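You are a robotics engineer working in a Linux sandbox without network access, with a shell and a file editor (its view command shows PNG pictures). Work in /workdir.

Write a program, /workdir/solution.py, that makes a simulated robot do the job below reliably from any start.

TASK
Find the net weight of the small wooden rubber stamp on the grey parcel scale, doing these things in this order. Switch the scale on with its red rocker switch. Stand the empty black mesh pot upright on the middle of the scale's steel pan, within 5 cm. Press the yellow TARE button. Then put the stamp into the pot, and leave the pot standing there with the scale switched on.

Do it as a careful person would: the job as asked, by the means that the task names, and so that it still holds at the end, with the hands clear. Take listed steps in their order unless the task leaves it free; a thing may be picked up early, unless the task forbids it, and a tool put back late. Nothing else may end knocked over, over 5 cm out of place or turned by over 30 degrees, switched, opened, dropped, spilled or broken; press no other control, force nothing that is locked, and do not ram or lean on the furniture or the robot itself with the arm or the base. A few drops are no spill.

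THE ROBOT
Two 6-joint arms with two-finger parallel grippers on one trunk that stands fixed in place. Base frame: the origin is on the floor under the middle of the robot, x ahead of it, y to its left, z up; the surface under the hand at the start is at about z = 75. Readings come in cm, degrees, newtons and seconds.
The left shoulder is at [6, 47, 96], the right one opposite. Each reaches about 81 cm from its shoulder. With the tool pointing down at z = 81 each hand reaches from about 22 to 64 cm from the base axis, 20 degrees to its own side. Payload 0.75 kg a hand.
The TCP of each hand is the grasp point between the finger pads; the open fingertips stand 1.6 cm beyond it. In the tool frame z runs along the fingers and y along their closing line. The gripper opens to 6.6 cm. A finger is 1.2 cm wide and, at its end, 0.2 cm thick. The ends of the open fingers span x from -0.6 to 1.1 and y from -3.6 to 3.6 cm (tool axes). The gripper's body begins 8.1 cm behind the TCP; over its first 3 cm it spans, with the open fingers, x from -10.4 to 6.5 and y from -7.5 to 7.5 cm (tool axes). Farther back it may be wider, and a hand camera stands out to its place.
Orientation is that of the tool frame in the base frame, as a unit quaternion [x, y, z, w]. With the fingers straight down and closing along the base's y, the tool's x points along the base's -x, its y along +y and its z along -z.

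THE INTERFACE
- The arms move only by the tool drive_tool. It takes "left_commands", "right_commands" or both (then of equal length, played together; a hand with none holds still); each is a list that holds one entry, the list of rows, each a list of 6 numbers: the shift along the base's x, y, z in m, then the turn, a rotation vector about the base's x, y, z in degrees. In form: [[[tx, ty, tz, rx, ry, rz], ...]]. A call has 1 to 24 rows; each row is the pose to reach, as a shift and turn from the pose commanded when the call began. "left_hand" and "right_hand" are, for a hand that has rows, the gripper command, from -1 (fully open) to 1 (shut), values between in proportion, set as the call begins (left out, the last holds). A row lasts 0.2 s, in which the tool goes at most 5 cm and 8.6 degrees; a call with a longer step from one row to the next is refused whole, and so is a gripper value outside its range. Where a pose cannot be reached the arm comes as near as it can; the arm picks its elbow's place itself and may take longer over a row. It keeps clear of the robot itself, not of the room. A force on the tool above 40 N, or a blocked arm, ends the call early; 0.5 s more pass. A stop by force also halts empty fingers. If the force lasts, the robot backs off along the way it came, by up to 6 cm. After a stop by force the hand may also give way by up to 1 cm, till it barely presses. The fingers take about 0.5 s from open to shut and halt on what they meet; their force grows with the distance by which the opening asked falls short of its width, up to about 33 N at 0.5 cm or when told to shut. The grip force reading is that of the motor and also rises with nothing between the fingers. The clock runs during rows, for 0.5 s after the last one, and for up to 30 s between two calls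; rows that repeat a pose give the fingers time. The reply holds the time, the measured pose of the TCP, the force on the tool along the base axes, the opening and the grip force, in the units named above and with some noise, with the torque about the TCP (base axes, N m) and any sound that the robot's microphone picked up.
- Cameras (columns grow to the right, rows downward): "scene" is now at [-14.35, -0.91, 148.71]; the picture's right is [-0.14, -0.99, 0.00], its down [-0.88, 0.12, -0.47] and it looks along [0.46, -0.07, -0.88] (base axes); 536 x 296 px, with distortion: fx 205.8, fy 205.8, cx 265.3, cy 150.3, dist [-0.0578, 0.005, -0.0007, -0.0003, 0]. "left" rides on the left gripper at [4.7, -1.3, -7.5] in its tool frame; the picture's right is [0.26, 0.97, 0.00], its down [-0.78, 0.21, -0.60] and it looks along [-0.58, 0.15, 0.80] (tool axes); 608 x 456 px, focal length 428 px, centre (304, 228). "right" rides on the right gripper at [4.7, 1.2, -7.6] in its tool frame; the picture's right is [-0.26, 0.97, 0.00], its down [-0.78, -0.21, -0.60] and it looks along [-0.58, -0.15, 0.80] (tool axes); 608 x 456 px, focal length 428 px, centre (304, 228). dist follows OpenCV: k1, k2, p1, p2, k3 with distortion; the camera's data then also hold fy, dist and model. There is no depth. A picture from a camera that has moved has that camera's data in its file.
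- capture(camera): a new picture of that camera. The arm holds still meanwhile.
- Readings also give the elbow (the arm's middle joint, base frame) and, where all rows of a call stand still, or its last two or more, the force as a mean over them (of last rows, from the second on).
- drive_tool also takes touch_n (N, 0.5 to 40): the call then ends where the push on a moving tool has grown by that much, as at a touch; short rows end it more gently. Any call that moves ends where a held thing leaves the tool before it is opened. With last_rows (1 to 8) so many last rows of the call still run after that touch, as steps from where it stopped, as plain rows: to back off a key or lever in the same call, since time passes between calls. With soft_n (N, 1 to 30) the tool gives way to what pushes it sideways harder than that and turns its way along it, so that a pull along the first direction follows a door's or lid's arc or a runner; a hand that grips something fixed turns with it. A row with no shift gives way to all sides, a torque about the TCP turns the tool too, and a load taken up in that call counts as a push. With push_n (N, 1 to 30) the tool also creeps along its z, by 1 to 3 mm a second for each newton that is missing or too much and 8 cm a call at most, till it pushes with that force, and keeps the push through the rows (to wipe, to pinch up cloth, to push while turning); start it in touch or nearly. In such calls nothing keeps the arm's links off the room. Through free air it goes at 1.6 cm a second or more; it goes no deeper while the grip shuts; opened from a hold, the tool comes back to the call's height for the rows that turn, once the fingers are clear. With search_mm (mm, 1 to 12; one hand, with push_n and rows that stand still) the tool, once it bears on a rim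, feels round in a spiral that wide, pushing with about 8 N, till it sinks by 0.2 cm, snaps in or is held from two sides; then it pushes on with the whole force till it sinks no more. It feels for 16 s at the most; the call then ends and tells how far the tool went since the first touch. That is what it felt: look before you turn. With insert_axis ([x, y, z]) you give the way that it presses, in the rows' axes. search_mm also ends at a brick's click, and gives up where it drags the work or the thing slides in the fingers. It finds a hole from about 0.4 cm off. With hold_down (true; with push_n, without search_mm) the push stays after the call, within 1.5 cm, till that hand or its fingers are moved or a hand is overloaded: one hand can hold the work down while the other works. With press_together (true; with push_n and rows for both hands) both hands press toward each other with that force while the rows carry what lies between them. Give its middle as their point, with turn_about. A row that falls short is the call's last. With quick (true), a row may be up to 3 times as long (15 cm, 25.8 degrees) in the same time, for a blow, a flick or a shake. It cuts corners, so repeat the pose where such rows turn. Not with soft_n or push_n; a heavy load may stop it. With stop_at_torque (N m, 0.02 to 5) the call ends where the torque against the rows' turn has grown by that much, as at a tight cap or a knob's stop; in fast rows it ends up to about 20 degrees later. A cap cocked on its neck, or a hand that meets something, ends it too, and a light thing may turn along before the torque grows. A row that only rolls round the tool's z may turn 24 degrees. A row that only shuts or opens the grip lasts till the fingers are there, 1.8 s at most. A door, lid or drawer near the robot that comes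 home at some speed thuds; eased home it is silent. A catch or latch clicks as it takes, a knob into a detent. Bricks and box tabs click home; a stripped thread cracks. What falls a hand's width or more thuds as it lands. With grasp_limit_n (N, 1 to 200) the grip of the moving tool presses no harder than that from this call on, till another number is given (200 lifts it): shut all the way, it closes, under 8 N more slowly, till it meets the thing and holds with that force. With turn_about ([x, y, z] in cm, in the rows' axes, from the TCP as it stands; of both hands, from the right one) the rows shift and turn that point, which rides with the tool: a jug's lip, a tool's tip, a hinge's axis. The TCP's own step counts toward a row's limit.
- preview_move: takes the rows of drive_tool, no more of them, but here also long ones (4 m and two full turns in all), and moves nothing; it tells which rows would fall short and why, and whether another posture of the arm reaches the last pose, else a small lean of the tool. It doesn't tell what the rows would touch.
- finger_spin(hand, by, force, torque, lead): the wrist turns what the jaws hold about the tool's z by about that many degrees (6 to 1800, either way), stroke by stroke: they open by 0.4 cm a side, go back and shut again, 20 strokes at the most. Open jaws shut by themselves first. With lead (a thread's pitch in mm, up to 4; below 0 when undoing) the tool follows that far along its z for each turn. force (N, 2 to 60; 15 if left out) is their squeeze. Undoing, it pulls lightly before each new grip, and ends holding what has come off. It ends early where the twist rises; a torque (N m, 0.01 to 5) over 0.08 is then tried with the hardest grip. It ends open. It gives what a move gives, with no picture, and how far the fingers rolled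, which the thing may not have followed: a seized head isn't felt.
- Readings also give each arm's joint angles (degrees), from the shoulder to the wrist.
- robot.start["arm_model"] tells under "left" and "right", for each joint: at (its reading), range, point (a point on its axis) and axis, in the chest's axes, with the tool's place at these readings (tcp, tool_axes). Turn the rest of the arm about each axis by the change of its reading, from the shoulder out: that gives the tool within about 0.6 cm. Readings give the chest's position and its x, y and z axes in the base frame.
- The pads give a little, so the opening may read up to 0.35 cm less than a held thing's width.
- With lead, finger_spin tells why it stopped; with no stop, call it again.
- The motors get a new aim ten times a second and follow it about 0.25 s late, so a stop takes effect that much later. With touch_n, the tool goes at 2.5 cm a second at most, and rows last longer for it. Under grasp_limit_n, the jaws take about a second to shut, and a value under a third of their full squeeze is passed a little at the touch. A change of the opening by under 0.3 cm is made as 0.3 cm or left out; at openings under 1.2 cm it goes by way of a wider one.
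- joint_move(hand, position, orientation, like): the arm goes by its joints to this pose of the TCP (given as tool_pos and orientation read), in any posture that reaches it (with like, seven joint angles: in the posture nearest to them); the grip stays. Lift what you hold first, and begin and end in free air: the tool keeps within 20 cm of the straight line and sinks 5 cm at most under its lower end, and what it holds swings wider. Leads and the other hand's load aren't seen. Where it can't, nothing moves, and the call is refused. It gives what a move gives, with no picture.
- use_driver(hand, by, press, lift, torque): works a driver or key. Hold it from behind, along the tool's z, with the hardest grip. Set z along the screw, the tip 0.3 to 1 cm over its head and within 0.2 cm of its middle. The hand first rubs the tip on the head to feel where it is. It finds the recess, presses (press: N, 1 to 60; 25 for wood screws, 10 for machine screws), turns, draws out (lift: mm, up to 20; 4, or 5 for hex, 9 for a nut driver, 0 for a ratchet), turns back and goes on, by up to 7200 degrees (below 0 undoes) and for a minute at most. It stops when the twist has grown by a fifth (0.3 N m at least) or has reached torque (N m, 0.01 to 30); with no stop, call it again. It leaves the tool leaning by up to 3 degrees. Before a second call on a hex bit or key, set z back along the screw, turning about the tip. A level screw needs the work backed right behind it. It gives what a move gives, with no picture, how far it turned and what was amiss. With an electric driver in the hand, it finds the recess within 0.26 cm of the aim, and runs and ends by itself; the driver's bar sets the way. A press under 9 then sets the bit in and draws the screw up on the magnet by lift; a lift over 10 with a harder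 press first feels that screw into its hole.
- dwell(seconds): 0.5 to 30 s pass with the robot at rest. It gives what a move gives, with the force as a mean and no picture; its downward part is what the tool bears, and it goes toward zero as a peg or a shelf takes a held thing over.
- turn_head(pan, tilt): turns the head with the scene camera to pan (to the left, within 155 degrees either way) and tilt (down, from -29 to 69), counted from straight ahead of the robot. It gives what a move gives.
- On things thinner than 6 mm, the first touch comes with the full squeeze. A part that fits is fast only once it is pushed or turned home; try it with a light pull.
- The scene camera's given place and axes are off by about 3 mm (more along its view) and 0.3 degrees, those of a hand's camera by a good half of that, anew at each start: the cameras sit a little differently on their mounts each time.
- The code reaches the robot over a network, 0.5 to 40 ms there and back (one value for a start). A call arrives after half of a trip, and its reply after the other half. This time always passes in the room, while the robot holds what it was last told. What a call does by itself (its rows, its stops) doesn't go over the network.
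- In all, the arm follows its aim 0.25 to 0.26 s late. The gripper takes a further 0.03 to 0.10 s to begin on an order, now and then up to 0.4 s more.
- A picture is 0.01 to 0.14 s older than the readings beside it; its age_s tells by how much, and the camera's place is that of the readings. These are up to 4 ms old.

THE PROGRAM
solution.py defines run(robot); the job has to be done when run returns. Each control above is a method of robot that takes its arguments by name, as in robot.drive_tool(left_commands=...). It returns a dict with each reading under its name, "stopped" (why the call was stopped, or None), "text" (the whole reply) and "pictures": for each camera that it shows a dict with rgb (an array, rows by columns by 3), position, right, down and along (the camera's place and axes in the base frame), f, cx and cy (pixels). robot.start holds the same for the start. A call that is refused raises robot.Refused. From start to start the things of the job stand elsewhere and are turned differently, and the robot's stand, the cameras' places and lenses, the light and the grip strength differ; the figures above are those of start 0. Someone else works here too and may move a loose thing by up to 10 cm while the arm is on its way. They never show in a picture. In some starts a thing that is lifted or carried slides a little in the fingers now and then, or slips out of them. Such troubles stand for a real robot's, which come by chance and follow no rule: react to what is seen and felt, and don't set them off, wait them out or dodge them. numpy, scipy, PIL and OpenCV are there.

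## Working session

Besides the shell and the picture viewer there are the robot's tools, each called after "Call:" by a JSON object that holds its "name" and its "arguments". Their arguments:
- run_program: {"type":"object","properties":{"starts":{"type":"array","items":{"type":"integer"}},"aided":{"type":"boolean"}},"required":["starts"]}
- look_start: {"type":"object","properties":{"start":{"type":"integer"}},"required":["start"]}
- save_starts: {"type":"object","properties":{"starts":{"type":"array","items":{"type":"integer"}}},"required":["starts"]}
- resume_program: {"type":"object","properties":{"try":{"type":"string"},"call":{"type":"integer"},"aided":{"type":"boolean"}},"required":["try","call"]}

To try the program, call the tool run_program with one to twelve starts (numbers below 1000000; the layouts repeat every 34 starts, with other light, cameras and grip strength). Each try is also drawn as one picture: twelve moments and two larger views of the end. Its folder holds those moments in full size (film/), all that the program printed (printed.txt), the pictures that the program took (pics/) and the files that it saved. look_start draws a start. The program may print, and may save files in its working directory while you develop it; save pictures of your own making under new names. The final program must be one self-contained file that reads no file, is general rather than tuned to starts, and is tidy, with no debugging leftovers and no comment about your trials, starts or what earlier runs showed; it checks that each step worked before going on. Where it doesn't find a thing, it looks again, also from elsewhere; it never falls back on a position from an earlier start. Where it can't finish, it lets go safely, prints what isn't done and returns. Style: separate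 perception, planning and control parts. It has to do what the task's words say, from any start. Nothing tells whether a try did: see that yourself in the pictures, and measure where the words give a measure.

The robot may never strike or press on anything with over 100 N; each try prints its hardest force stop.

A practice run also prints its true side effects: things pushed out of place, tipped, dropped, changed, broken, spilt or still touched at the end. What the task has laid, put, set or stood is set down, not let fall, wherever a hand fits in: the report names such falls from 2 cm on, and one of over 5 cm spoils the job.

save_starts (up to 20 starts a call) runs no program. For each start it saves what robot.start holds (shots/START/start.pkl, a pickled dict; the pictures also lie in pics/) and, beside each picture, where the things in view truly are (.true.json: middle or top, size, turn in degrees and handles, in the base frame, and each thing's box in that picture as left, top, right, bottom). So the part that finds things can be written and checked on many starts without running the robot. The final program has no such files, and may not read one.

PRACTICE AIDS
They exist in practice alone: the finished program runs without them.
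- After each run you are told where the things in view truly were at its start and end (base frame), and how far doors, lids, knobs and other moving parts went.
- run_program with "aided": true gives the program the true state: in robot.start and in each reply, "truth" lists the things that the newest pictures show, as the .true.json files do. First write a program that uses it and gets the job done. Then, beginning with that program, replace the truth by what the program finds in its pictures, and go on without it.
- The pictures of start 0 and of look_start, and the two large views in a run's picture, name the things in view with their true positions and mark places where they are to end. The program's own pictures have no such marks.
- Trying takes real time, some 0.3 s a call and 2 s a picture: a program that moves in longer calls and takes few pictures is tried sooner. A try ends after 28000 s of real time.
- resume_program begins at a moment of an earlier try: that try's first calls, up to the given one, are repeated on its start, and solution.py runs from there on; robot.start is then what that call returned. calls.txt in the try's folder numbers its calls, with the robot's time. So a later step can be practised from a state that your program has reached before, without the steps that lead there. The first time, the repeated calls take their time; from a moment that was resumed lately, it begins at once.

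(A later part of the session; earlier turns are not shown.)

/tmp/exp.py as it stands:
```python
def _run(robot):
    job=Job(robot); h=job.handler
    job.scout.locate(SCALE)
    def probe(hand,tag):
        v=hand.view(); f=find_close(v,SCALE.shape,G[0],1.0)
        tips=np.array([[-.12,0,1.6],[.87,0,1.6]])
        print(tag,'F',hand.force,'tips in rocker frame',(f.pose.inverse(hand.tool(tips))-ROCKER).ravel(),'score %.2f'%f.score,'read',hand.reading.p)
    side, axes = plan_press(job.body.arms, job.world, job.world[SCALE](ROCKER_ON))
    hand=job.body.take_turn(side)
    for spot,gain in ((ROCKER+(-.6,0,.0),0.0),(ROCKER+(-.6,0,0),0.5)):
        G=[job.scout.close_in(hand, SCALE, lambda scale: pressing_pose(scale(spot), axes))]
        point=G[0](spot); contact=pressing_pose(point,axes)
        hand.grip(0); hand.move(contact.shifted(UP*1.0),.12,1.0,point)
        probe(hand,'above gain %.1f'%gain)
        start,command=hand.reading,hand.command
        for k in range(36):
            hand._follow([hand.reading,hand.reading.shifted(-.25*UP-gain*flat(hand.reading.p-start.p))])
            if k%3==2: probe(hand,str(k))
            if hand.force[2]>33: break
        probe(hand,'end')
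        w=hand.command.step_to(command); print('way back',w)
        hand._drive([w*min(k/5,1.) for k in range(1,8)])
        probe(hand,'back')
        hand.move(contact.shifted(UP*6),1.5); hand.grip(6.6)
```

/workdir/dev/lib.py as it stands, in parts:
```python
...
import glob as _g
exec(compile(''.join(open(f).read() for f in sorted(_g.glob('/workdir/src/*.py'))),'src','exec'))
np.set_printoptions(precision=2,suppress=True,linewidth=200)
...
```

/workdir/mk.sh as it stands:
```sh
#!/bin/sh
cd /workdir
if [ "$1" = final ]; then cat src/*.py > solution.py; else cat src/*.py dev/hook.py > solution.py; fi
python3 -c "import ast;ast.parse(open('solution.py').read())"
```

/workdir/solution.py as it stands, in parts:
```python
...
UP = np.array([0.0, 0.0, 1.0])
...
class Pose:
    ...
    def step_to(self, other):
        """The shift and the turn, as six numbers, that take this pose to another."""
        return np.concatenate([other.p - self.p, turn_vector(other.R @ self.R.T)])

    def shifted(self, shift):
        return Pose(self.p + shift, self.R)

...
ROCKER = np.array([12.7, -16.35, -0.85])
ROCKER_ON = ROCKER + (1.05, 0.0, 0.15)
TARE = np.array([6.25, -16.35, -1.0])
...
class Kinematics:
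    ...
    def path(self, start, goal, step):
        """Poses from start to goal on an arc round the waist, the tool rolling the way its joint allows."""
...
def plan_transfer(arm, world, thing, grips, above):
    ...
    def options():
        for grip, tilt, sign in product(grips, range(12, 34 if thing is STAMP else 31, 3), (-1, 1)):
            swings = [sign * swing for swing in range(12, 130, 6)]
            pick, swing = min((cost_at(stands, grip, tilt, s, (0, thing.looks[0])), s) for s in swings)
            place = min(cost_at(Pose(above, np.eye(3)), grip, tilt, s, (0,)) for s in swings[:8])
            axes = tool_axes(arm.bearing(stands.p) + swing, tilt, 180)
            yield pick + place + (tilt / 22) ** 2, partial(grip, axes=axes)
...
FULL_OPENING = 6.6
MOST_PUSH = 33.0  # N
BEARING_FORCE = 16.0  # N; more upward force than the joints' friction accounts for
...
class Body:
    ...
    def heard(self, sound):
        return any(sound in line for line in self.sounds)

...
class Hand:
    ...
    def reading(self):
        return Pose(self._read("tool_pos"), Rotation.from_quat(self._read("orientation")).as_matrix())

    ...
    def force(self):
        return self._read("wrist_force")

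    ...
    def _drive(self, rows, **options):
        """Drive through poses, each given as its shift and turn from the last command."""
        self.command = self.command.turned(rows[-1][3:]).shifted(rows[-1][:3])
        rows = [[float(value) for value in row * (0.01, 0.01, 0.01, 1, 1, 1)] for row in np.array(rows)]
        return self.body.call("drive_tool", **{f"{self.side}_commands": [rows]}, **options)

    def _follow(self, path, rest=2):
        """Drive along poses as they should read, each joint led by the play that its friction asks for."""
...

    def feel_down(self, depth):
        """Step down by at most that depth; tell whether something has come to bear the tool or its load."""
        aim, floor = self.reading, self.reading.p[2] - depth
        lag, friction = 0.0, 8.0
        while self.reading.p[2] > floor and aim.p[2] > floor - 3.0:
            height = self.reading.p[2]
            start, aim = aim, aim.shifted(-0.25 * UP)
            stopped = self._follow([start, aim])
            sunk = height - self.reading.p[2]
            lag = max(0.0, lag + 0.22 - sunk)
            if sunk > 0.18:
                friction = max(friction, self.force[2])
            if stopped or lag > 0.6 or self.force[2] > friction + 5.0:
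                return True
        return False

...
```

```bash
cd /workdir && cat runs/012_start3/printed.txt | head -18 | cut -c1-150; grep -n 'stopped' runs/012_start3/trace.txt | cut -c1-160; grep -v '^   scene\|PRINT\|^fit' runs/012_start3/trace.txt | cut -c1-130 | sed 's/stops so far.*//' | sed -n '18,45p'; echo; grep -v '^   scene\|PRINT\|^fit' runs/012_start3/trace.txt | cut -c1-130 | sed 's/stops so far.*//' | tail -44
```

```text
above gain 0.0 F [ 14.3 -13.8  -2.3] tips in rocker frame [-0.79  0.31  0.66 -1.2  -0.57  0.85] score 0.84 read [49.21  7.48 82.46]
2 F [ 5.5 -4.4  6.8] tips in rocker frame [-0.69  0.26 -0.02 -1.1  -0.62  0.19] score 0.86 read [49.26  7.59 81.69]
5 F [ 8.3 -5.9 14.2] tips in rocker frame [-0.64  0.16 -0.25 -1.02 -0.7   0.04] score 0.91 read [49.41  7.42 81.65]
8 F [ 6.1 -5.1 18.8] tips in rocker frame [-0.88 -0.   -0.41 -1.26 -0.87 -0.12] score 0.79 read [49.59  7.25 81.61]
11 F [ 2.8 -3.6 22. ] tips in rocker frame [-1.21 -0.26 -0.44 -1.58 -1.12 -0.12] score 0.80 read [49.85  6.97 81.54]
14 F [-9.8  7.6 25.4] tips in rocker frame [-1.39 -0.53 -0.3  -1.76 -1.38  0.05] score 0.97 read [50.07  6.76 81.5 ]
17 F [-1.3  0.1 26. ] tips in rocker frame [-1.89 -0.58 -0.78 -2.27 -1.43 -0.43] score 0.92 read [50.1   6.34 80.96]
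20 F [-12.5   9.   30.7] tips in rocker frame [-2.09 -0.77 -0.91 -2.46 -1.62 -0.57] score 0.82 read [50.34  6.2  80.93]
23 F [ 2.6 -4.4 10.4] tips in rocker frame [-2.38 -1.02 -0.63 -2.76 -1.86 -0.27] score 0.95 read [50.52  5.88 81.01]
26 F [ 5.3 -5.8 14.6] tips in rocker frame [-2.69 -1.3  -0.67 -3.06 -2.13 -0.3 ] score 0.94 read [50.81  5.64 80.98]
29 F [-2.1  1.  18.4] tips in rocker frame [-2.81 -1.53 -0.58 -3.19 -2.36 -0.19] score 0.93 read [51.02  5.51 80.97]
32 F [-7.5  6.7 21.2] tips in rocker frame [-3.07 -1.83 -0.46 -3.44 -2.65 -0.05] score 0.96 read [51.31  5.26 80.96]
35 F [-16.4  13.9  24.6] tips in rocker frame [-3.21 -2.05 -0.5  -3.57 -2.88 -0.09] score 0.96 read [51.5   5.14 80.92]
end F [-16.4  13.9  24.6] tips in rocker frame [-3.21 -2.06 -0.5  -3.57 -2.88 -0.09] score 0.96 read [51.5   5.14 80.92]
way back [-0.08  0.05 12.5   1.    1.31  0.23]
back F [-3.1  0.5 -7.1] tips in rocker frame [-2.05 -0.94  5.62 -2.45 -1.8   5.9 ] score 1.00 read [50.22  6.13 87.22]
above gain 0.5 F [ 2.6 -1.1 -0.2] tips in rocker frame [-0.69  0.16  1.26 -1.11 -0.71  1.46] score 0.88 read [49.27  7.54 82.58]
2 F [-11.9  11.2   4.7] tips in rocker frame [-0.57  0.3   0.24 -0.99 -0.58  0.44] score 0.87 read [49.17  7.63 81.7 ]
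58: #49 t=65.9 l n=3 d=[-0.    0.   -0.25]  -> [50.26, 5.96, 81.04] F [-8.0, 5.2, -0.7] op 0.0 0.1 e56 stopped in row 3 (left hand): the force on the tool passe
 #19 t=36.1 l n=5 d=[-0.08  0.09  0.04]  -> [49.21, 7.48, 82.46] F [14.3, -13.8, -2.3] op 0.0 26.1 e54 
 #21 t=37.8 l n=3 d=[-0.31  0.27 -1.98]  -> [49.22, 7.59, 82.16] F [3.9, -3.9, 4.6] op 0.0 25.8 e54 
 #22 t=39.0 l n=3 d=[-0.05  0.05 -0.44]  -> [49.16, 7.65, 81.82] F [-1.8, 1.2, 3.9] op 0.0 25.5 e55 
 #23 t=40.1 l n=3 d=[-0.02  0.03 -0.42]  -> [49.26, 7.59, 81.69] F [5.5, -4.4, 6.8] op 0.0 25.2 e55 
 #25 t=41.9 l n=3 d=[-0.03  0.03 -0.31]  -> [49.3, 7.54, 81.68] F [8.5, -8.9, 11.6] op 0.0 25.1 e55 
 #26 t=43.0 l n=3 d=[-0.    0.   -0.26]  -> [49.33, 7.5, 81.67] F [6.7, -6.4, 11.6] op 0.0 25.9 e55 
 #27 t=44.2 l n=3 d=[-0.01 -0.   -0.25]  -> [49.41, 7.42, 81.65] F [8.3, -5.9, 14.2] op 0.0 26.0 e55 
 #29 t=46.0 l n=3 d=[ 0.04 -0.04 -0.25]  -> [49.44, 7.38, 81.64] F [3.3, -4.1, 14.0] op 0.0 25.8 e55 
 #30 t=47.1 l n=3 d=[-0.01 -0.   -0.25]  -> [49.5, 7.33, 81.63] F [4.1, -3.6, 15.3] op 0.0 25.8 e56 
 #31 t=48.2 l n=3 d=[-0.01  0.   -0.33]  -> [49.59, 7.25, 81.61] F [6.1, -5.1, 18.8] op 0.0 25.4 e56 
 #33 t=49.9 l n=3 d=[ 0.04 -0.03 -0.29]  -> [49.71, 7.15, 81.59] F [5.3, -5.0, 19.8] op 0.0 26.1 e56 
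 #34 t=51.1 l n=3 d=[ 0.08 -0.07 -0.22]  -> [49.75, 7.11, 81.59] F [-5.3, 4.0, 20.5] op 0.0 25.7 e56 
 #35 t=52.2 l n=3 d=[-0.01  0.01 -0.27]  -> [49.85, 6.97, 81.54] F [2.8, -3.6, 22.0] op 0.0 25.6 e56 
 #37 t=54.0 l n=3 d=[ 0.09 -0.07 -0.21]  -> [49.96, 6.85, 81.52] F [0.7, -1.1, 22.4] op 0.0 25.8 e56 
 #38 t=55.1 l n=3 d=[ 0.04 -0.03 -0.23]  -> [50.0, 6.81, 81.51] F [-3.9, 3.8, 23.1] op 0.0 26.4 e56 
 #39 t=56.2 l n=3 d=[-0.01  0.01 -0.27]  -> [50.07, 6.76, 81.5] F [-9.8, 7.6, 25.4] op 0.0 26.0 e56 
 #41 t=58.0 l n=3 d=[-0.    0.   -0.25]  -> [50.14, 6.69, 81.51] F [-3.5, 3.0, 26.4] op 0.0 25.7 e56 
 #42 t=59.1 l n=3 d=[ 0.01 -0.02 -0.24]  -> [50.06, 6.46, 81.07] F [-8.5, 6.0, 22.8] op 0.0 25.6 e56 
 #43 t=60.2 l n=3 d=[ 0.02 -0.02 -0.5 ]  -> [50.1, 6.34, 80.96] F [-1.3, 0.1, 26.0] op 0.0 25.9 e56 
 #45 t=61.9 l n=3 d=[ 0.04 -0.04 -0.23]  -> [50.19, 6.3, 80.93] F [-0.6, -0.6, 28.3] op 0.0 25.9 e56 
 #46 t=63.0 l n=3 d=[ 0.02 -0.03 -0.24]  -> [50.3, 6.22, 80.93] F [-3.4, 1.3, 29.2] op 0.0 25.8 e56 
 #47 t=64.2 l n=3 d=[ 0.05 -0.04 -0.26]  -> [50.34, 6.2, 80.93] F [-12.5, 9.0, 30.7] op 0.0 25.9 e56 
 #49 t=65.9 l n=3 d=[-0.    0.   -0.25]  -> [50.26, 5.96, 81.04] F [-8.0, 5.2, -0.7] op 0.0 0.1 e56 stopped in row 3 (left hand): 
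 #50 t=67.1 l n=3 d=[-0.22  0.19 -1.27]  -> [50.42, 5.94, 80.98] F [2.0, -2.4, 8.9] op 0.0 0.0 e56  
 #51 t=68.3 l n=3 d=[ 0.03 -0.01 -0.33]  -> [50.52, 5.88, 81.01] F [2.6, -4.4, 10.4] op 0.0 0.0 e57  
 #53 t=70.0 l n=3 d=[ 0.02 -0.02 -0.3 ]  -> [50.53, 5.86, 81.01] F [-3.4, 1.8, 10.8] op 0.0 0.0 e57  
 #54 t=71.1 l n=3 d=[-0.    0.   -0.25]  -> [50.65, 5.77, 80.99] F [3.1, -4.5, 12.1] op 0.0 0.1 e57  
 #55 t=72.3 l n=3 d=[ 0.08 -0.06 -0.23]  -> [50.81, 5.64, 80.98] F [5.3, -5.8, 14.6] op 0.0 0.0 e57  

 #82 t=103.4 l n=8 d=[-0.02  0.24 -3.85]  -> [49.34, 7.41, 82.74] F [2.8, -3.4, 5.9] op 0.0 26.0 e54  
 #83 t=104.9 l n=5 d=[-0.2   0.14  0.01]  -> [49.11, 7.65, 82.28] F [-2.1, 0.1, 1.9] op 0.0 25.6 e54  
 #84 t=106.5 l n=5 d=[ 0.21 -0.27  1.  ]  -> [49.04, 7.67, 82.5] F [-10.0, 6.8, -1.5] op 0.0 26.2 e54  
 #85 t=108.0 l n=5 d=[ 0.19 -0.23  0.49]  -> [49.27, 7.54, 82.58] F [2.6, -1.1, -0.2] op 0.0 26.1 e54  
 #87 t=109.8 l n=3 d=[-0.39  0.34 -1.83]  -> [49.21, 7.59, 82.41] F [2.7, -3.2, 4.3] op 0.0 26.0 e54  
 #88 t=110.9 l n=3 d=[ 0.12 -0.1  -0.13]  -> [49.11, 7.65, 81.91] F [-13.1, 11.9, 2.8] op 0.0 25.7 e54  
 #89 t=112.0 l n=3 d=[ 0.07 -0.01 -0.46]  -> [49.17, 7.63, 81.7] F [-11.9, 11.2, 4.7] op 0.0 26.2 e54  
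 #91 t=113.8 l n=3 d=[ 0.12 -0.11 -0.23]  -> [49.34, 7.48, 81.69] F [-12.0, 10.9, 6.5] op 0.0 26.1 e54  
 #92 t=114.9 l n=3 d=[-0.21  0.17 -0.51]  -> [49.47, 7.33, 81.64] F [3.8, -3.9, 11.1] op 0.0 26.0 e54  
 #93 t=116.1 l n=3 d=[ 0.22 -0.14  0.71]  -> [49.51, 7.29, 81.64] F [5.3, -3.9, 7.5] op 0.0 25.5 e54  
 #95 t=117.8 l n=3 d=[0.06 0.02 0.6 ]  -> [49.5, 7.31, 81.65] F [14.2, -13.5, 4.9] op 0.0 25.5 e55  
 #96 t=119.0 l n=3 d=[0.01 0.03 0.01]  -> [49.5, 7.32, 81.64] F [13.0, -12.0, 3.7] op 0.0 26.2 e56  
 #97 t=120.1 l n=3 d=[ 0.01  0.01 -0.01]  -> [49.5, 7.34, 81.64] F [12.0, -11.7, 4.4] op 0.0 25.9 e57  
 #99 t=121.9 l n=3 d=[-0.06  0.04 -0.06]  -> [49.49, 7.36, 81.65] F [12.6, -13.4, 5.0] op 0.0 26.1 e58  
 #100 t=123.0 l n=3 d=[-0.02  0.    0.01]  -> [49.49, 7.38, 81.65] F [13.2, -12.6, 3.5] op 0.0 26.2 e58  
 #101 t=124.1 l n=3 d=[-0.04 -0.03 -0.  ]  -> [49.5, 7.41, 81.65] F [15.3, -13.5, 3.2] op 0.0 25.2 e59  
 #103 t=125.9 l n=3 d=[-0.08 -0.05 -0.06]  -> [49.5, 7.43, 81.65] F [12.5, -11.2, 4.5] op 0.0 26.0 e60  
 #104 t=127.0 l n=3 d=[-0.12 -0.03 -0.23]  -> [49.49, 7.45, 81.64] F [13.3, -9.2, 4.7] op 0.0 26.2 e61  
 #105 t=128.2 l n=3 d=[-0.16  0.1  -0.59]  -> [49.51, 7.48, 81.63] F [11.1, -8.2, 9.7] op 0.0 25.6 e61  
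 #107 t=129.9 l n=3 d=[-0.15  0.06 -0.59]  -> [49.51, 7.5, 81.62] F [9.3, -7.4, 12.3] op 0.0 25.6 e62  
 #108 t=131.0 l n=3 d=[-0.17  0.08 -0.43]  -> [49.52, 7.5, 81.62] F [8.2, -7.0, 13.7] op 0.0 25.9 e63  
 #109 t=132.1 l n=3 d=[-0.09 -0.   -0.25]  -> [49.52, 7.51, 81.61] F [8.2, -3.7, 16.3] op 0.0 25.9 e63  
 #111 t=133.9 l n=3 d=[-0.13  0.02 -0.25]  -> [49.52, 7.51, 81.61] F [8.1, -2.6, 17.3] op 0.0 25.5 e63  
 #112 t=135.0 l n=3 d=[-0.13  0.02 -0.25]  -> [49.52, 7.53, 81.6] F [7.9, -3.6, 19.4] op 0.0 25.4 e64  
 #113 t=136.1 l n=3 d=[-0.11 -0.   -0.27]  -> [49.51, 7.54, 81.61] F [6.8, -2.7, 19.6] op 0.0 26.2 e64  
 #115 t=138.0 l n=3 d=[-0.12  0.01 -0.25]  -> [49.51, 7.55, 81.6] F [7.8, -3.0, 22.3] op 0.0 25.9 e65  
 #116 t=139.1 l n=3 d=[-0.12  0.01 -0.35]  -> [49.52, 7.54, 81.59] F [7.8, -0.5, 23.9] op 0.0 25.9 e65  
 #117 t=140.3 l n=3 d=[-0.16  0.05 -0.4 ]  -> [49.54, 7.53, 81.57] F [7.6, -2.5, 25.9] op 0.0 25.9 e66  
 #119 t=142.0 l n=3 d=[-0.09 -0.02 -0.26]  -> [49.57, 7.41, 81.54] F [8.3, -2.4, 27.0] op 0.0 26.2 e67  
 #120 t=143.1 l n=3 d=[-0.11 -0.05 -0.06]  -> [49.57, 7.43, 81.54] F [9.4, -2.2, 28.2] op 0.0 25.5 e67  
 #121 t=144.3 l n=3 d=[-0.07 -0.01 -0.14]  -> [49.58, 7.42, 81.52] F [9.2, -1.1, 28.3] op 0.0 25.3 e68  
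 #123 t=146.1 l n=3 d=[-0.05 -0.06 -0.05]  -> [49.59, 7.37, 81.51] F [8.3, -1.5, 28.0] op 0.0 25.7 e68  
 #124 t=147.2 l n=3 d=[-0.01 -0.04  0.21]  -> [49.59, 7.37, 81.52] F [9.2, -1.0, 25.3] op 0.0 25.9 e69  
 #125 t=148.3 l n=3 d=[ 0.02 -0.06  0.22]  -> [49.59, 7.38, 81.52] F [10.6, -2.9, 25.2] op 0.0 25.7 e70  
 #127 t=150.1 l n=3 d=[-0.06 -0.01  0.1 ]  -> [49.58, 7.41, 81.52] F [10.9, -0.7, 22.2] op 0.0 25.5 e70  
 #128 t=151.2 l n=3 d=[-0.08  0.01 -0.21]  -> [49.59, 7.41, 81.51] F [12.9, -2.4, 24.3] op 0.0 25.9 e70  
 #129 t=152.4 l n=3 d=[-0.15  0.05 -0.17]  -> [49.59, 7.45, 81.48] F [11.9, -3.2, 25.3] op 0.0 25.9 e72  
 #131 t=154.1 l n=3 d=[-0.36  0.24 -0.77]  -> [49.59, 7.48, 81.46] F [16.4, -3.3, 27.5] op 0.0 25.9 e72  
 #132 t=155.2 l n=3 d=[-0.17  0.06 -0.33]  -> [49.6, 7.49, 81.46] F [15.6, -3.3, 30.4] op 0.0 26.0 e73  
 #133 t=156.3 l n=3 d=[-0.17  0.03 -0.25]  -> [49.6, 7.49, 81.44] F [13.0, -0.8, 33.2] op 0.0 26.0 e73  
 #136 t=159.4 l n=7 d=[ 2.94 -0.61  7.53]  -> [49.33, 7.28, 83.82] F [-15.4, 13.3, 1.3] op 0.0 25.3 e54  
 #138 t=161.3 l n=4 d=[0.42 0.2  5.86]  -> [49.57, 7.65, 87.27] F [-1.3, -0.2, -7.6] op 0.0 26.0 e49  
 #139 t=162.9 l n=3 d=[0. 0. 0.] g=-1.00 -> [49.6, 7.59, 87.42] F [13.0, -12.3, -2.7] op 6.6 0.0 e49  
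cpu 23
```

```bash
cd /workdir && cat > dev/ed.py <<'E'
def sub(f,a,b):
    s=open(f).read(); assert s.count(a)==1,(f,a,s.count(a)); open(f,'w').write(s.replace(a,b))
def cut(f,a,b,new=''):
    s=open(f).read(); i=s.index(a); j=s.index(b,i) if b else len(s); open(f,'w').write(s[:i]+new+s[j:])
A,S,V,P,H,J=['/workdir/src/'+n+'.py' for n in('a_head','b_shapes','c_vision','d_plan','e_hand','f_job')]
E
python3 - <<'E'
import sys; sys.path.insert(0,'dev')
from ed import *
sub(P,'range(12, 34 if','range(12, 37 if')
sub(S,'ROCKER + (1.05, 0.0, 0.15)','ROCKER + (1.1, 0.0, 0.15)')
cut(H,'    def feel_down',None,'''    def _sink(self, depth):
        """Step down by at most that depth, steering the tool along the vertical; yield each step's descent.

        Left to themselves, the soft joints would let the tool slide sideways as the force on it grows."""
        start = self.reading
        stopped = self._follow([start, start.shifted(-0.25 * UP)])
        for _ in range(int(4 * depth) + 30):
            height = self.reading.p[2]
            if stopped or height < start.p[2] - depth:
                return
            step = 0.6 * self.reading.step_to(start)
            step[2] = -0.25
            stopped = self._drive([step] * 3)["stopped"]
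            yield height - self.reading.p[2]

    def feel_down(self, depth):
        """Step down by at most that depth; tell whether something has come to bear the tool or its load."""
        lag, friction = 0.0, 7.0
        for sunk in self._sink(depth):
            lag = max(0.0, lag + 0.22 - sunk)
            if sunk > 0.18:
                friction = max(friction, self.force[2])
            if lag > 0.9 or self.force[2] > friction + 4.0:
                return True
        return bool(self.body.readings["stopped"])

    def push(self, depth):
        """Push straight down, by at most that depth, and come back the same way; tell whether something clicked."""
        command, play = self.command, self.play
        self.body.sounds.clear()
        for _ in self._sink(depth):
            if self.body.heard("click") or np.linalg.norm(self.force) > MOST_PUSH:
                break
        if not self.body.readings["stopped"]:
            way_back = self.command.step_to(command)
            self._drive([way_back * min(k / 5, 1.0) for k in range(1, 8)])
            self.play = play
        return self.body.heard("click")


''')
sub(H,'MOST_PUSH = 33.0','MOST_PUSH = 36.0')
s=open('/tmp/exp.py').read()
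i=s.index("        start,command=hand"); j=s.index("        probe(hand,'end')")
s=s[:i]+'''        command=hand.command
        for k,_ in enumerate(hand._sink(2.5)):
            if k%3==2: probe(hand,str(k))
            if np.linalg.norm(hand.force)>36: break
'''+s[j:]
s=s.replace("((ROCKER+(-.6,0,.0),0.0),(ROCKER+(-.6,0,0),0.5))","((ROCKER+(-.6,0,.0),0.0),)").replace("hand.reading.p)\n    side","hand.reading.p,'lean %.1f'%hand.reading.lean)\n    side")
open('/tmp/exp.py','w').write(s)
E
./mk.sh && cat /tmp/exp.py >> solution.py
```

```text
(no output)
```

Call:
{"name": "run_program", "arguments": {"starts": [3,6], "aided": true}}

```text
start 3: the program ran to its end; ended at 78 s after 61 calls; force stops 1, the hardest at 40 N; side effects: none; picture: runs/013_start3/film.png
truly, at the start (base frame, cm): scale switch middle [49.5, 7.7, 79.5], turned to -8.0 degrees (shut -8.0, open 8.0); pen pot middle [43.3, -43.9, 79.9], turned 84.0 degrees; scale platter top [33.0, -4.9, 80.8], turned 89.0 degrees; tare button middle [49.5, 1.2, 79.5], slid to -0.0 (shut 0.0, open 0.3); rubber stamp middle [37.6, 25.7, 78.7], turned 141.0 degrees; pen pot top [43.3, -43.9, 75.4], turned 84.0 degrees; parcel scale middle [36.0, -4.9, 77.9], turned 89.0 degrees
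truly, at the end (base frame, cm): scale switch middle [49.5, 7.7, 79.5], turned to -8.0 degrees (shut -8.0, open 8.0); pen pot middle [43.3, -43.9, 79.9], turned 84.0 degrees; scale platter top [33.0, -4.9, 80.8], turned 90.0 degrees; tare button middle [49.5, 1.2, 79.5], slid to -0.0 (shut 0.0, open 0.3); rubber stamp middle [37.6, 25.7, 78.7], turned 141.0 degrees; pen pot top [43.3, -43.9, 75.4], turned 84.0 degrees; parcel scale middle [36.0, -4.9, 77.9], turned 90.0 degrees; pressure roller middle [78.7, -12.2, 78.3], turned to 0.0 degrees (shut 0.0, open 360.0); marker pen middle [40.0, 45.0, 75.9], turned -90.0 degrees; tape dispenser middle [82.2, -17.3, 78.3], turned -90.0 degrees; sleeve offcut middle [65.4, 42.7, 75.6], turned -90.0 degrees; used tape roll middle [82.0, -20.0, 78.3], turned -90.0 degrees; sleeve offcut middle [58.5, -54.6, 74.7], turned -90.0 degrees; tape hub middle [82.0, -20.0, 77.6], turned to 0.0 degrees (shut 0.0, open 360.0); sleeve offcut middle [58.0, -58.9, 74.7], turned -90.0 degrees; crumpled tape scrap middle [64.7, 46.8, 75.8], turned -112.0 degrees
truly, parts that move: scale switch turns from -8 (shut) to 8 (open) degrees: -8 at the start, -8 to -8 on the way, -8 at the end; tare button slides from 0 (shut) to 3 (open) mm: -0 at the start, -0 to -0 on the way, -0 at the end; pressure roller turns from 0 (shut) to 360 (open) degrees: 0 at the start, 0 to 0 on the way, 0 at the end; tape hub turns from 0 (shut) to 360 (open) degrees: 0 at the start, 0 to 0 on the way, 0 at the end; tape brake turns from 0 (shut) to 7 (open) degrees: -0 at the start, -0 to -0 on the way, -0 at the end
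above gain 0.0 F [-16.2  14.3   1.5] tips in rocker frame [-0.53  0.37  0.61 -0.91 -0.51  0.87] score 0.85 read [49.22  7.47 82.65] lean 165.6
2 F [ 3.7 -2.9  4.9] tips in rocker frame [-0.79  0.3   0.09 -1.2  -0.58  0.3 ] score 0.88 read [49.18  7.44 81.68] lean 165.4
5 F [ 4.  -4.2  9.9] tips in rocker frame [-0.74  0.32 -0.37 -1.11 -0.56 -0.11] score 0.88 read [49.25  7.35 81.65] lean 165.2
8 F [-4.1  3.5 14.5] tips in rocker frame [-0.75  0.3  -0.37 -1.12 -0.58 -0.11] score 0.85 read [49.26  7.34 81.63] lean 165.3
11 F [ 0.  -0.5 20.2] tips in rocker frame [-0.87  0.21  0.13 -1.3  -0.66  0.34] score 0.92 read [49.28  7.33 81.62] lean 165.3
14 F [-14.1  11.3  20.7] tips in rocker frame [-0.8   0.26 -0.38 -1.17 -0.61 -0.09] score 0.94 read [49.34  7.27 81.62] lean 164.9
17 F [-8.   4.1 22.3] tips in rocker frame [-0.81  0.27 -0.39 -1.18 -0.61 -0.11] score 0.93 read [49.34  7.27 81.61] lean 165.0
20 F [-1.4 -2.3 26.3] tips in rocker frame [-0.8   0.26 -0.38 -1.17 -0.62 -0.11] score 0.93 read [49.34  7.27 81.6 ] lean 165.0
23 F [-9.5  4.2 28.1] tips in rocker frame [-0.81  0.28 -0.4  -1.18 -0.59 -0.13] score 0.93 read [49.34  7.28 81.6 ] lean 165.0
26 F [-9.4  3.  31.9] tips in rocker frame [-0.8   0.26 -0.4  -1.18 -0.61 -0.13] score 0.93 read [49.35  7.28 81.6 ] lean 165.2
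end F [-8.5  6.5  0.2] tips in rocker frame [-0.86  0.28 -0.34 -1.23 -0.6  -0.08] score 0.94 read [49.3   7.2  81.66] lean 165.1
way back [ 1.43 -2.59  7.53 -5.55 -5.41 -0.96]
back F [ 0.1  1.5 -8.4] tips in rocker frame [-3.25 -1.38  5.49 -3.64 -2.23  5.82] score 1.00 read [50.76  4.93 87.14] lean 159.3

start 6: the program ran to its end; ended at 64 s after 46 calls; force stops 0; side effects: none; picture: runs/013_start6/film.png
truly, at the start (base frame, cm): scale switch middle [37.0, 5.2, 79.6], turned to -8.0 degrees (shut -8.0, open 8.0); pen pot middle [46.5, -29.8, 79.9], turned 177.0 degrees; scale platter top [56.5, -1.9, 81.0], turned -148.0 degrees; tare button middle [42.5, 8.7, 79.6], slid to -0.0 (shut 0.0, open 0.3); rubber stamp middle [40.3, 34.4, 78.7], turned -91.0 degrees; parcel scale middle [54.9, 0.7, 78.1], turned -148.0 degrees; sleeve snippet middle [60.8, 28.6, 75.1], turned -90.0 degrees
truly, at the end (base frame, cm): scale switch middle [37.0, 5.2, 79.6], turned to -8.0 degrees (shut -8.0, open 8.0); pen pot middle [46.5, -29.8, 79.9], turned 177.0 degrees; scale platter top [56.5, -1.9, 81.0], turned -148.0 degrees; tare button middle [42.5, 8.7, 79.6], slid to -0.0 (shut 0.0, open 0.3); rubber stamp middle [40.3, 34.4, 78.7], turned -91.0 degrees; pen pot top [46.5, -29.8, 75.4], turned 177.0 degrees; parcel scale middle [54.9, 0.7, 78.1], turned -148.0 degrees
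truly, parts that move: scale switch turns from -8 (shut) to 8 (open) degrees: -8 at the start, -8 to -8 on the way, -8 at the end; tare button slides from 0 (shut) to 3 (open) mm: -0 at the start, -0 to -0 on the way, -0 at the end
above gain 0.0 F [  8.6 -11.1  -1.9] tips in rocker frame [-0.68 -0.2   0.91 -0.45  0.75  1.06] score 0.98 read [37.45  5.79 82.24] lean 171.3
2 F [-5.6  6.4  3.1] tips in rocker frame [-0.57 -0.13 -0.   -0.33  0.82  0.18] score 0.68 read [37.4   5.69 81.18] lean 171.2
5 F [-2.4  2.2 12.5] tips in rocker frame [-0.63 -0.06 -0.1  -0.42  0.9   0.05] score 0.56 read [37.51  5.66 81.17] lean 170.8
8 F [-7.6  9.  17.9] tips in rocker frame [-0.72  0.13  0.58 -0.48  1.09  0.69] score 0.54 read [37.52  5.66 81.16] lean 170.7
11 F [-14.5  17.   22.2] tips in rocker frame [-0.69  0.16  0.56 -0.46  1.11  0.67] score 0.54 read [37.55  5.68 81.15] lean 171.1
14 F [-1.5  0.6 33.6] tips in rocker frame [-0.67  0.16  0.55 -0.45  1.12  0.66] score 0.57 read [37.56  5.66 81.14] lean 170.9
end F [ 1.1 -3.7 36.6] tips in rocker frame [-0.73  0.13  0.68 -0.5   1.07  0.87] score 0.58 read [37.56  5.66 81.14] lean 170.7
way back [ 0.5  -1.28  5.78 -3.63 -2.72 -0.3 ]
back F [ 2.6 -4.4 -7.7] tips in rocker frame [-0.58 -0.49  0.23 -0.36  0.47  0.37] score 0.92 read [37.24  5.97 81.53] lean 171.7
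```

```bash
cd /workdir && ./mk.sh && cat > dev/sm.sh <<'E'
#!/bin/sh
# summary of a run prefix
for d in /workdir/runs/$1_start*; do echo "== $(basename $d) $(grep -c '^ #' $d/trace.txt) drives; $(tail -1 $d/trace.txt)"; grep -n 'SETBACK\|stopped in\|LOWERING\|Traceback\|Error\|out of reach\|LCD\|PUSH\|thud' $d/trace.txt | sed 's/stopped in row.*/STOP/; s/stops so far.*N//' | cut -c1-150 | tr '\n' '|' ; echo; done
E
chmod +x dev/sm.sh
```

```text
(no output)
```

Call:
{"name": "run_program", "arguments": {"starts": [38,39,41,42,43,44,47,49], "aided": true}}

```text
start 38: the program ran to its end; ended at 201 s after 137 calls; force stops 0; side effects: none; picture: runs/014_start38/film.png
truly, at the start (base frame, cm): scale switch middle [31.1, 23.5, 79.5], turned to -8.0 degrees (shut -8.0, open 8.0); pen pot middle [42.3, -39.7, 79.9], turned -93.0 degrees; scale platter top [41.3, 5.4, 80.8], turned 172.0 degrees; tare button middle [37.5, 22.5, 79.5], slid to -0.0 (shut 0.0, open 0.3); rubber stamp middle [42.6, 36.8, 78.7], turned -108.0 degrees; pen pot top [42.3, -39.7, 75.4], turned -93.0 degrees; parcel scale middle [41.7, 8.4, 77.9], turned 172.0 degrees; sleeve snippet middle [60.8, 28.6, 75.1], turned -90.0 degrees
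truly, at the end (base frame, cm): scale switch middle [31.0, 23.5, 79.5], turned to 8.0 degrees (shut -8.0, open 8.0); pen pot middle [41.5, 4.8, 85.7], turned -60.0 degrees; scale platter top [41.3, 5.4, 80.8], turned 172.0 degrees; tare button middle [37.5, 22.5, 79.5], slid to -0.0 (shut 0.0, open 0.3); rubber stamp middle [41.4, 4.4, 84.9], turned -140.0 degrees; pen pot top [41.5, 4.8, 81.2], turned -60.0 degrees; marker pen middle [45.0, 50.0, 75.9], turned -90.0 degrees
truly, parts that move: scale switch turns from -8 (shut) to 8 (open) degrees: -8 at the start, -8 to 8 on the way, 8 at the end; tare button slides from 0 (shut) to 3 (open) mm: -0 at the start, -0 to 2.8 on the way, -0 at the end; pressure roller turns from 0 (shut) to 360 (open) degrees: 0 at the start, 0 to 0 on the way, 0 at the end
The stamp's net weight is 35 g.

start 39: the program ran to its end; ended at 224 s after 150 calls; force stops 0; side effects: none; picture: runs/014_start39/film.png
truly, at the start (base frame, cm): scale switch middle [62.6, -16.5, 79.5], turned to -8.0 degrees (shut -8.0, open 8.0); pen pot middle [40.1, -35.7, 79.9], turned 119.0 degrees; scale platter top [50.6, 0.4, 80.8], turned -2.0 degrees; tare button middle [56.2, -16.2, 79.5], slid to -0.0 (shut 0.0, open 0.3); rubber stamp middle [40.7, 24.0, 78.7], turned -77.0 degrees; pen pot top [40.1, -35.7, 75.4], turned 119.0 degrees; parcel scale middle [50.5, -2.6, 77.9], turned -2.0 degrees
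truly, at the end (base frame, cm): pen pot middle [47.3, 2.3, 85.7], turned 129.0 degrees; scale platter top [50.6, 0.4, 80.8], turned -2.0 degrees; rubber stamp middle [47.2, 2.2, 84.9], turned -69.0 degrees; marker pen middle [50.0, 45.0, 75.9], turned -90.0 degrees
truly, parts that move: scale switch turns from -8 (shut) to 8 (open) degrees: -8 at the start, -8 to 8 on the way, 8 at the end; tare button slides from 0 (shut) to 3 (open) mm: -0 at the start, -0 to 1.9 on the way, -0 at the end; pressure roller turns from 0 (shut) to 360 (open) degrees: 0 at the start, 0 to 0 on the way, 0 at the end; tape hub turns from 0 (shut) to 360 (open) degrees: 0 at the start, 0 to 0 on the way, 0 at the end; tape brake turns from 0 (shut) to 7 (open) degrees: -0 at the start, -0 to -0 on the way, -0 at the end
The stamp's net weight is 35 g.

start 41: the program ran to its end; ended at 830 s after 413 calls; force stops 0; side effects: pen pot tipped; picture: runs/014_start41/film.png
truly, at the start (base frame, cm): scale switch middle [29.9, 11.1, 79.5], turned to -8.0 degrees (shut -8.0, open 8.0); pen pot middle [57.2, -31.2, 79.9], turned -174.0 degrees; scale platter top [44.2, -3.9, 80.8], turned -174.0 degrees; tare button middle [36.3, 11.8, 79.5], slid to -0.0 (shut 0.0, open 0.3); rubber stamp middle [53.2, 29.4, 78.7], turned 112.0 degrees; parcel scale middle [43.9, -0.9, 77.9], turned -174.0 degrees
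truly, at the end (base frame, cm): scale switch middle [29.8, 11.1, 79.5], turned to 8.0 degrees (shut -8.0, open 8.0); pen pot middle [46.7, -25.2, 79.0], turned 16.0 degrees; scale platter top [44.2, -3.9, 80.8], turned -174.0 degrees; tare button middle [36.3, 11.8, 79.5], slid to -0.0 (shut 0.0, open 0.3); rubber stamp middle [53.2, 29.4, 78.7], turned 112.0 degrees; pen pot top [48.0, -29.5, 79.0], turned 16.0 degrees; marker pen middle [45.0, 50.0, 75.9], turned -90.0 degrees
truly, parts that move: scale switch turns from -8 (shut) to 8 (open) degrees: -8 at the start, -8 to 8 on the way, 8 at the end; tare button slides from 0 (shut) to 3 (open) mm: -0 at the start, -0 to -0 on the way, -0 at the end; tape hub turns from 0 (shut) to 360 (open) degrees: 0 at the start, 0 to 0 on the way, 0 at the end; pressure roller turns from 0 (shut) to 360 (open) degrees: 0 at the start, 0 to 0 on the way, 0 at the end
Setback: a force has stopped the right arm.
Setback: the pot can't be found.
Setback: the pot can't be found.
Setback: the pot can't be found.
Setback: the pot can't be found.
Setback: the pot can't be found.
Setback: the pot can't be found.
Setback: the pot can't be found.
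Setback: the pot can't be found.
Setback: the pot can't be found.
Not done: standing the pot on the middle of the pan.
Not done: pressing TARE.
Not done: putting the stamp into the pot.

start 42: the program ran to its end; ended at 236 s after 161 calls; force stops 0; side effects: none; picture: runs/014_start42/film.png
truly, at the start (base frame, cm): scale switch middle [25.6, 7.6, 79.5], turned to -8.0 degrees (shut -8.0, open 8.0); pen pot middle [45.3, -42.1, 79.9], turned 73.0 degrees; scale platter top [39.5, -7.7, 80.8], turned -175.0 degrees; tare button middle [32.0, 8.2, 79.5], slid to -0.0 (shut 0.0, open 0.3); rubber stamp middle [40.4, 25.9, 78.7], turned -143.0 degrees; pen pot top [45.3, -42.1, 75.4], turned 73.0 degrees; parcel scale middle [39.3, -4.7, 77.9], turned -175.0 degrees; sleeve snippet middle [55.8, 23.6, 75.1], turned -90.0 degrees
truly, at the end (base frame, cm): scale switch middle [25.5, 7.6, 79.5], turned to 8.0 degrees (shut -8.0, open 8.0); pen pot middle [37.2, -4.8, 85.7], turned 128.0 degrees; tare button middle [32.0, 8.2, 79.5], slid to -0.0 (shut 0.0, open 0.3); rubber stamp middle [37.2, -4.9, 84.9], turned -148.0 degrees; pen pot top [37.2, -4.8, 81.2], turned 128.0 degrees; marker pen middle [40.0, 45.0, 75.9], turned -90.0 degrees
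truly, parts that move: scale switch turns from -8 (shut) to 8 (open) degrees: -8 at the start, -8 to 8 on the way, 8 at the end; tare button slides from 0 (shut) to 3 (open) mm: -0 at the start, -0 to 3 on the way, -0 at the end; tape hub turns from 0 (shut) to 360 (open) degrees: 0 at the start, 0 to 0 on the way, 0 at the end; pressure roller turns from 0 (shut) to 360 (open) degrees: 0 at the start, 0 to 0 on the way, 0 at the end
Setback: the pot isn't where it was seen.
The stamp's net weight is 35 g.

start 43: the program ran to its end; ended at 221 s after 152 calls; force stops 0; side effects: none; picture: runs/014_start43/film.png
truly, at the start (base frame, cm): scale switch middle [33.5, 17.6, 79.5], turned to -8.0 degrees (shut -8.0, open 8.0); pen pot middle [47.9, -29.4, 79.9], turned 147.0 degrees; scale platter top [46.7, 1.7, 80.8], turned -178.0 degrees; tare button middle [39.9, 17.9, 79.5], slid to -0.0 (shut 0.0, open 0.3); rubber stamp middle [34.7, 30.5, 78.7], turned -165.0 degrees; pen pot top [47.9, -29.4, 75.4], turned 147.0 degrees; parcel scale middle [46.6, 4.7, 77.9], turned -178.0 degrees
truly, at the end (base frame, cm): scale switch middle [33.4, 17.6, 79.5], turned to 8.0 degrees (shut -8.0, open 8.0); pen pot middle [44.9, 2.9, 85.7], turned -168.0 degrees; tare button middle [39.9, 17.9, 79.5], slid to -0.0 (shut 0.0, open 0.3); rubber stamp middle [45.0, 2.6, 84.9], turned -152.0 degrees; marker pen middle [45.0, 50.0, 75.9], turned -90.0 degrees
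truly, parts that move: scale switch turns from -8 (shut) to 8 (open) degrees: -8 at the start, -8 to 8 on the way, 8 at the end; tare button slides from 0 (shut) to 3 (open) mm: -0 at the start, -0 to 1.9 on the way, -0 at the end; tape hub turns from 0 (shut) to 360 (open) degrees: 0 at the start, 0 to 0 on the way, 0 at the end; pressure roller turns from 0 (shut) to 360 (open) degrees: 0 at the start, 0 to 0 on the way, 0 at the end
The stamp's net weight is 35 g.

start 44: the program ran to its end; ended at 608 s after 355 calls; force stops 20, the hardest at 40 N; side effects: none; picture: runs/014_start44/film.png
truly, at the start (base frame, cm): scale switch middle [61.1, 18.9, 79.5], turned to -8.0 degrees (shut -8.0, open 8.0); pen pot middle [56.8, -28.0, 79.9], turned 157.0 degrees; scale platter top [47.2, 3.5, 80.8], turned 100.0 degrees; tare button middle [62.3, 12.5, 79.5], slid to -0.0 (shut 0.0, open 0.3); rubber stamp middle [49.1, 30.0, 78.7], turned 147.0 degrees; pen pot top [56.8, -28.0, 75.4], turned 157.0 degrees; daylight lamp box middle [60.3, 91.0, 86.3], turned -87.0 degrees; marker pen middle [50.0, 50.0, 75.9], turned -90.0 degrees; parcel scale middle [50.2, 4.0, 77.9], turned 100.0 degrees
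truly, at the end (base frame, cm): scale switch middle [61.1, 18.9, 79.5], turned to 8.0 degrees (shut -8.0, open 8.0); pen pot middle [45.6, 3.1, 85.7], turned -158.0 degrees; tare button middle [62.3, 12.5, 79.5], slid to -0.0 (shut 0.0, open 0.3); rubber stamp middle [45.6, 3.1, 84.9], turned 134.0 degrees; marker pen middle [50.0, 50.0, 75.9], turned -90.0 degrees
truly, parts that move: scale switch turns from -8 (shut) to 8 (open) degrees: -8 at the start, -8 to 8 on the way, 8 at the end; tare button slides from 0 (shut) to 3 (open) mm: -0 at the start, -0 to 3 on the way, -0 at the end; pressure roller turns from 0 (shut) to 360 (open) degrees: 0 at the start, 0 to 0 on the way, 0 at the end; tape hub turns from 0 (shut) to 360 (open) degrees: 0 at the start, 0 to 0 on the way, 0 at the end; tape brake turns from 0 (shut) to 7 (open) degrees: -0 at the start, -0 to -0 on the way, -0 at the end
Setback: a force has stopped the left arm.
Setback: a force has stopped the left arm.
Setback: a force has stopped the left arm.
Setback: a force has stopped the left arm.
Setback: a force has stopped the left arm.
Setback: a force has stopped the left arm.
The stamp's net weight is 35 g.

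start 47: the program ran to its end; ended at 290 s after 172 calls; force stops 0; side effects: none; picture: runs/014_start47/film.png
truly, at the start (base frame, cm): scale switch middle [28.5, 1.0, 79.5], turned to -8.0 degrees (shut -8.0, open 8.0); pen pot middle [40.0, -18.7, 79.9], turned 36.0 degrees; scale platter top [43.5, 15.3, 80.8], turned -84.0 degrees; tare button middle [27.8, 7.4, 79.5], slid to -0.0 (shut 0.0, open 0.3); rubber stamp middle [51.7, 44.4, 78.7], turned -11.0 degrees; pen pot top [40.0, -18.7, 75.4], turned 36.0 degrees; parcel scale middle [40.5, 15.0, 77.9], turned -84.0 degrees
truly, at the end (base frame, cm): scale switch middle [28.5, 0.9, 79.5], turned to 8.0 degrees (shut -8.0, open 8.0); pen pot middle [42.4, 11.4, 85.7], turned 56.0 degrees; scale platter top [43.5, 15.3, 80.8], turned -84.0 degrees; tare button middle [27.8, 7.4, 79.5], slid to -0.0 (shut 0.0, open 0.3); rubber stamp middle [51.7, 44.4, 78.7], turned -11.0 degrees; pen pot top [42.4, 11.4, 81.2], turned 56.0 degrees; marker pen middle [45.0, 55.0, 75.9], turned -90.0 degrees; parcel scale middle [40.5, 15.0, 77.9], turned -84.0 degrees
truly, parts that move: scale switch turns from -8 (shut) to 8 (open) degrees: -8 at the start, -8 to 8 on the way, 8 at the end; tare button slides from 0 (shut) to 3 (open) mm: -0 at the start, -0 to -0 on the way, -0 at the end
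Setback: the scale isn't where it was seen.
Setback: the scale isn't where it was seen.
Setback: the scale isn't where it was seen.
Setback: the scale isn't where it was seen.
Setback: the scale isn't where it was seen.
Setback: the scale isn't where it was seen.
Setback: the scale isn't where it was seen.
Setback: the scale isn't where it was seen.
Setback: the scale isn't where it was seen.
Setback: the scale isn't where it was seen.
Not done: pressing TARE.
Not done: putting the stamp into the pot.

start 49: the program ran to its end; ended at 249 s after 163 calls; force stops 0; side effects: none; picture: runs/014_start49/film.png
truly, at the start (base frame, cm): scale switch middle [45.7, -16.4, 79.8], turned to -8.0 degrees (shut -8.0, open 8.0); pen pot middle [34.4, -32.8, 79.9], turned 84.0 degrees; scale platter top [58.8, -0.3, 81.0], turned -77.0 degrees; tare button middle [44.3, -10.1, 79.7], slid to -0.0 (shut 0.0, open 0.3); rubber stamp middle [42.0, 27.4, 78.7], turned 33.0 degrees; pen pot top [34.4, -32.8, 75.4], turned 84.0 degrees; parcel scale middle [55.9, -1.0, 78.1], turned -77.0 degrees; sleeve snippet middle [60.8, 23.6, 75.1], turned -90.0 degrees
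truly, at the end (base frame, cm): scale switch middle [45.7, -16.4, 79.8], turned to 8.0 degrees (shut -8.0, open 8.0); pen pot middle [55.1, 1.8, 85.8], turned 124.0 degrees; tare button middle [44.3, -10.1, 79.7], slid to -0.0 (shut 0.0, open 0.3); rubber stamp middle [55.5, 1.5, 85.1], turned 54.0 degrees; pen pot top [55.1, 1.7, 81.3], turned 124.0 degrees; marker pen middle [45.0, 45.0, 75.9], turned -90.0 degrees
truly, parts that move: scale switch turns from -8 (shut) to 8 (open) degrees: -8 at the start, -8 to 8 on the way, 8 at the end; tare button slides from 0 (shut) to 3 (open) mm: -0 at the start, -0 to 2.8 on the way, -0 at the end; pressure roller turns from 0 (shut) to 360 (open) degrees: 0 at the start, 0 to 0 on the way, 0 at the end; tape hub turns from 0 (shut) to 360 (open) degrees: 0 at the start, 0 to 0 on the way, 0 at the end; tape brake turns from 0 (shut) to 7 (open) degrees: -0 at the start, -0 to -0 on the way, -0 at the end
The stamp's net weight is 20 g.
```

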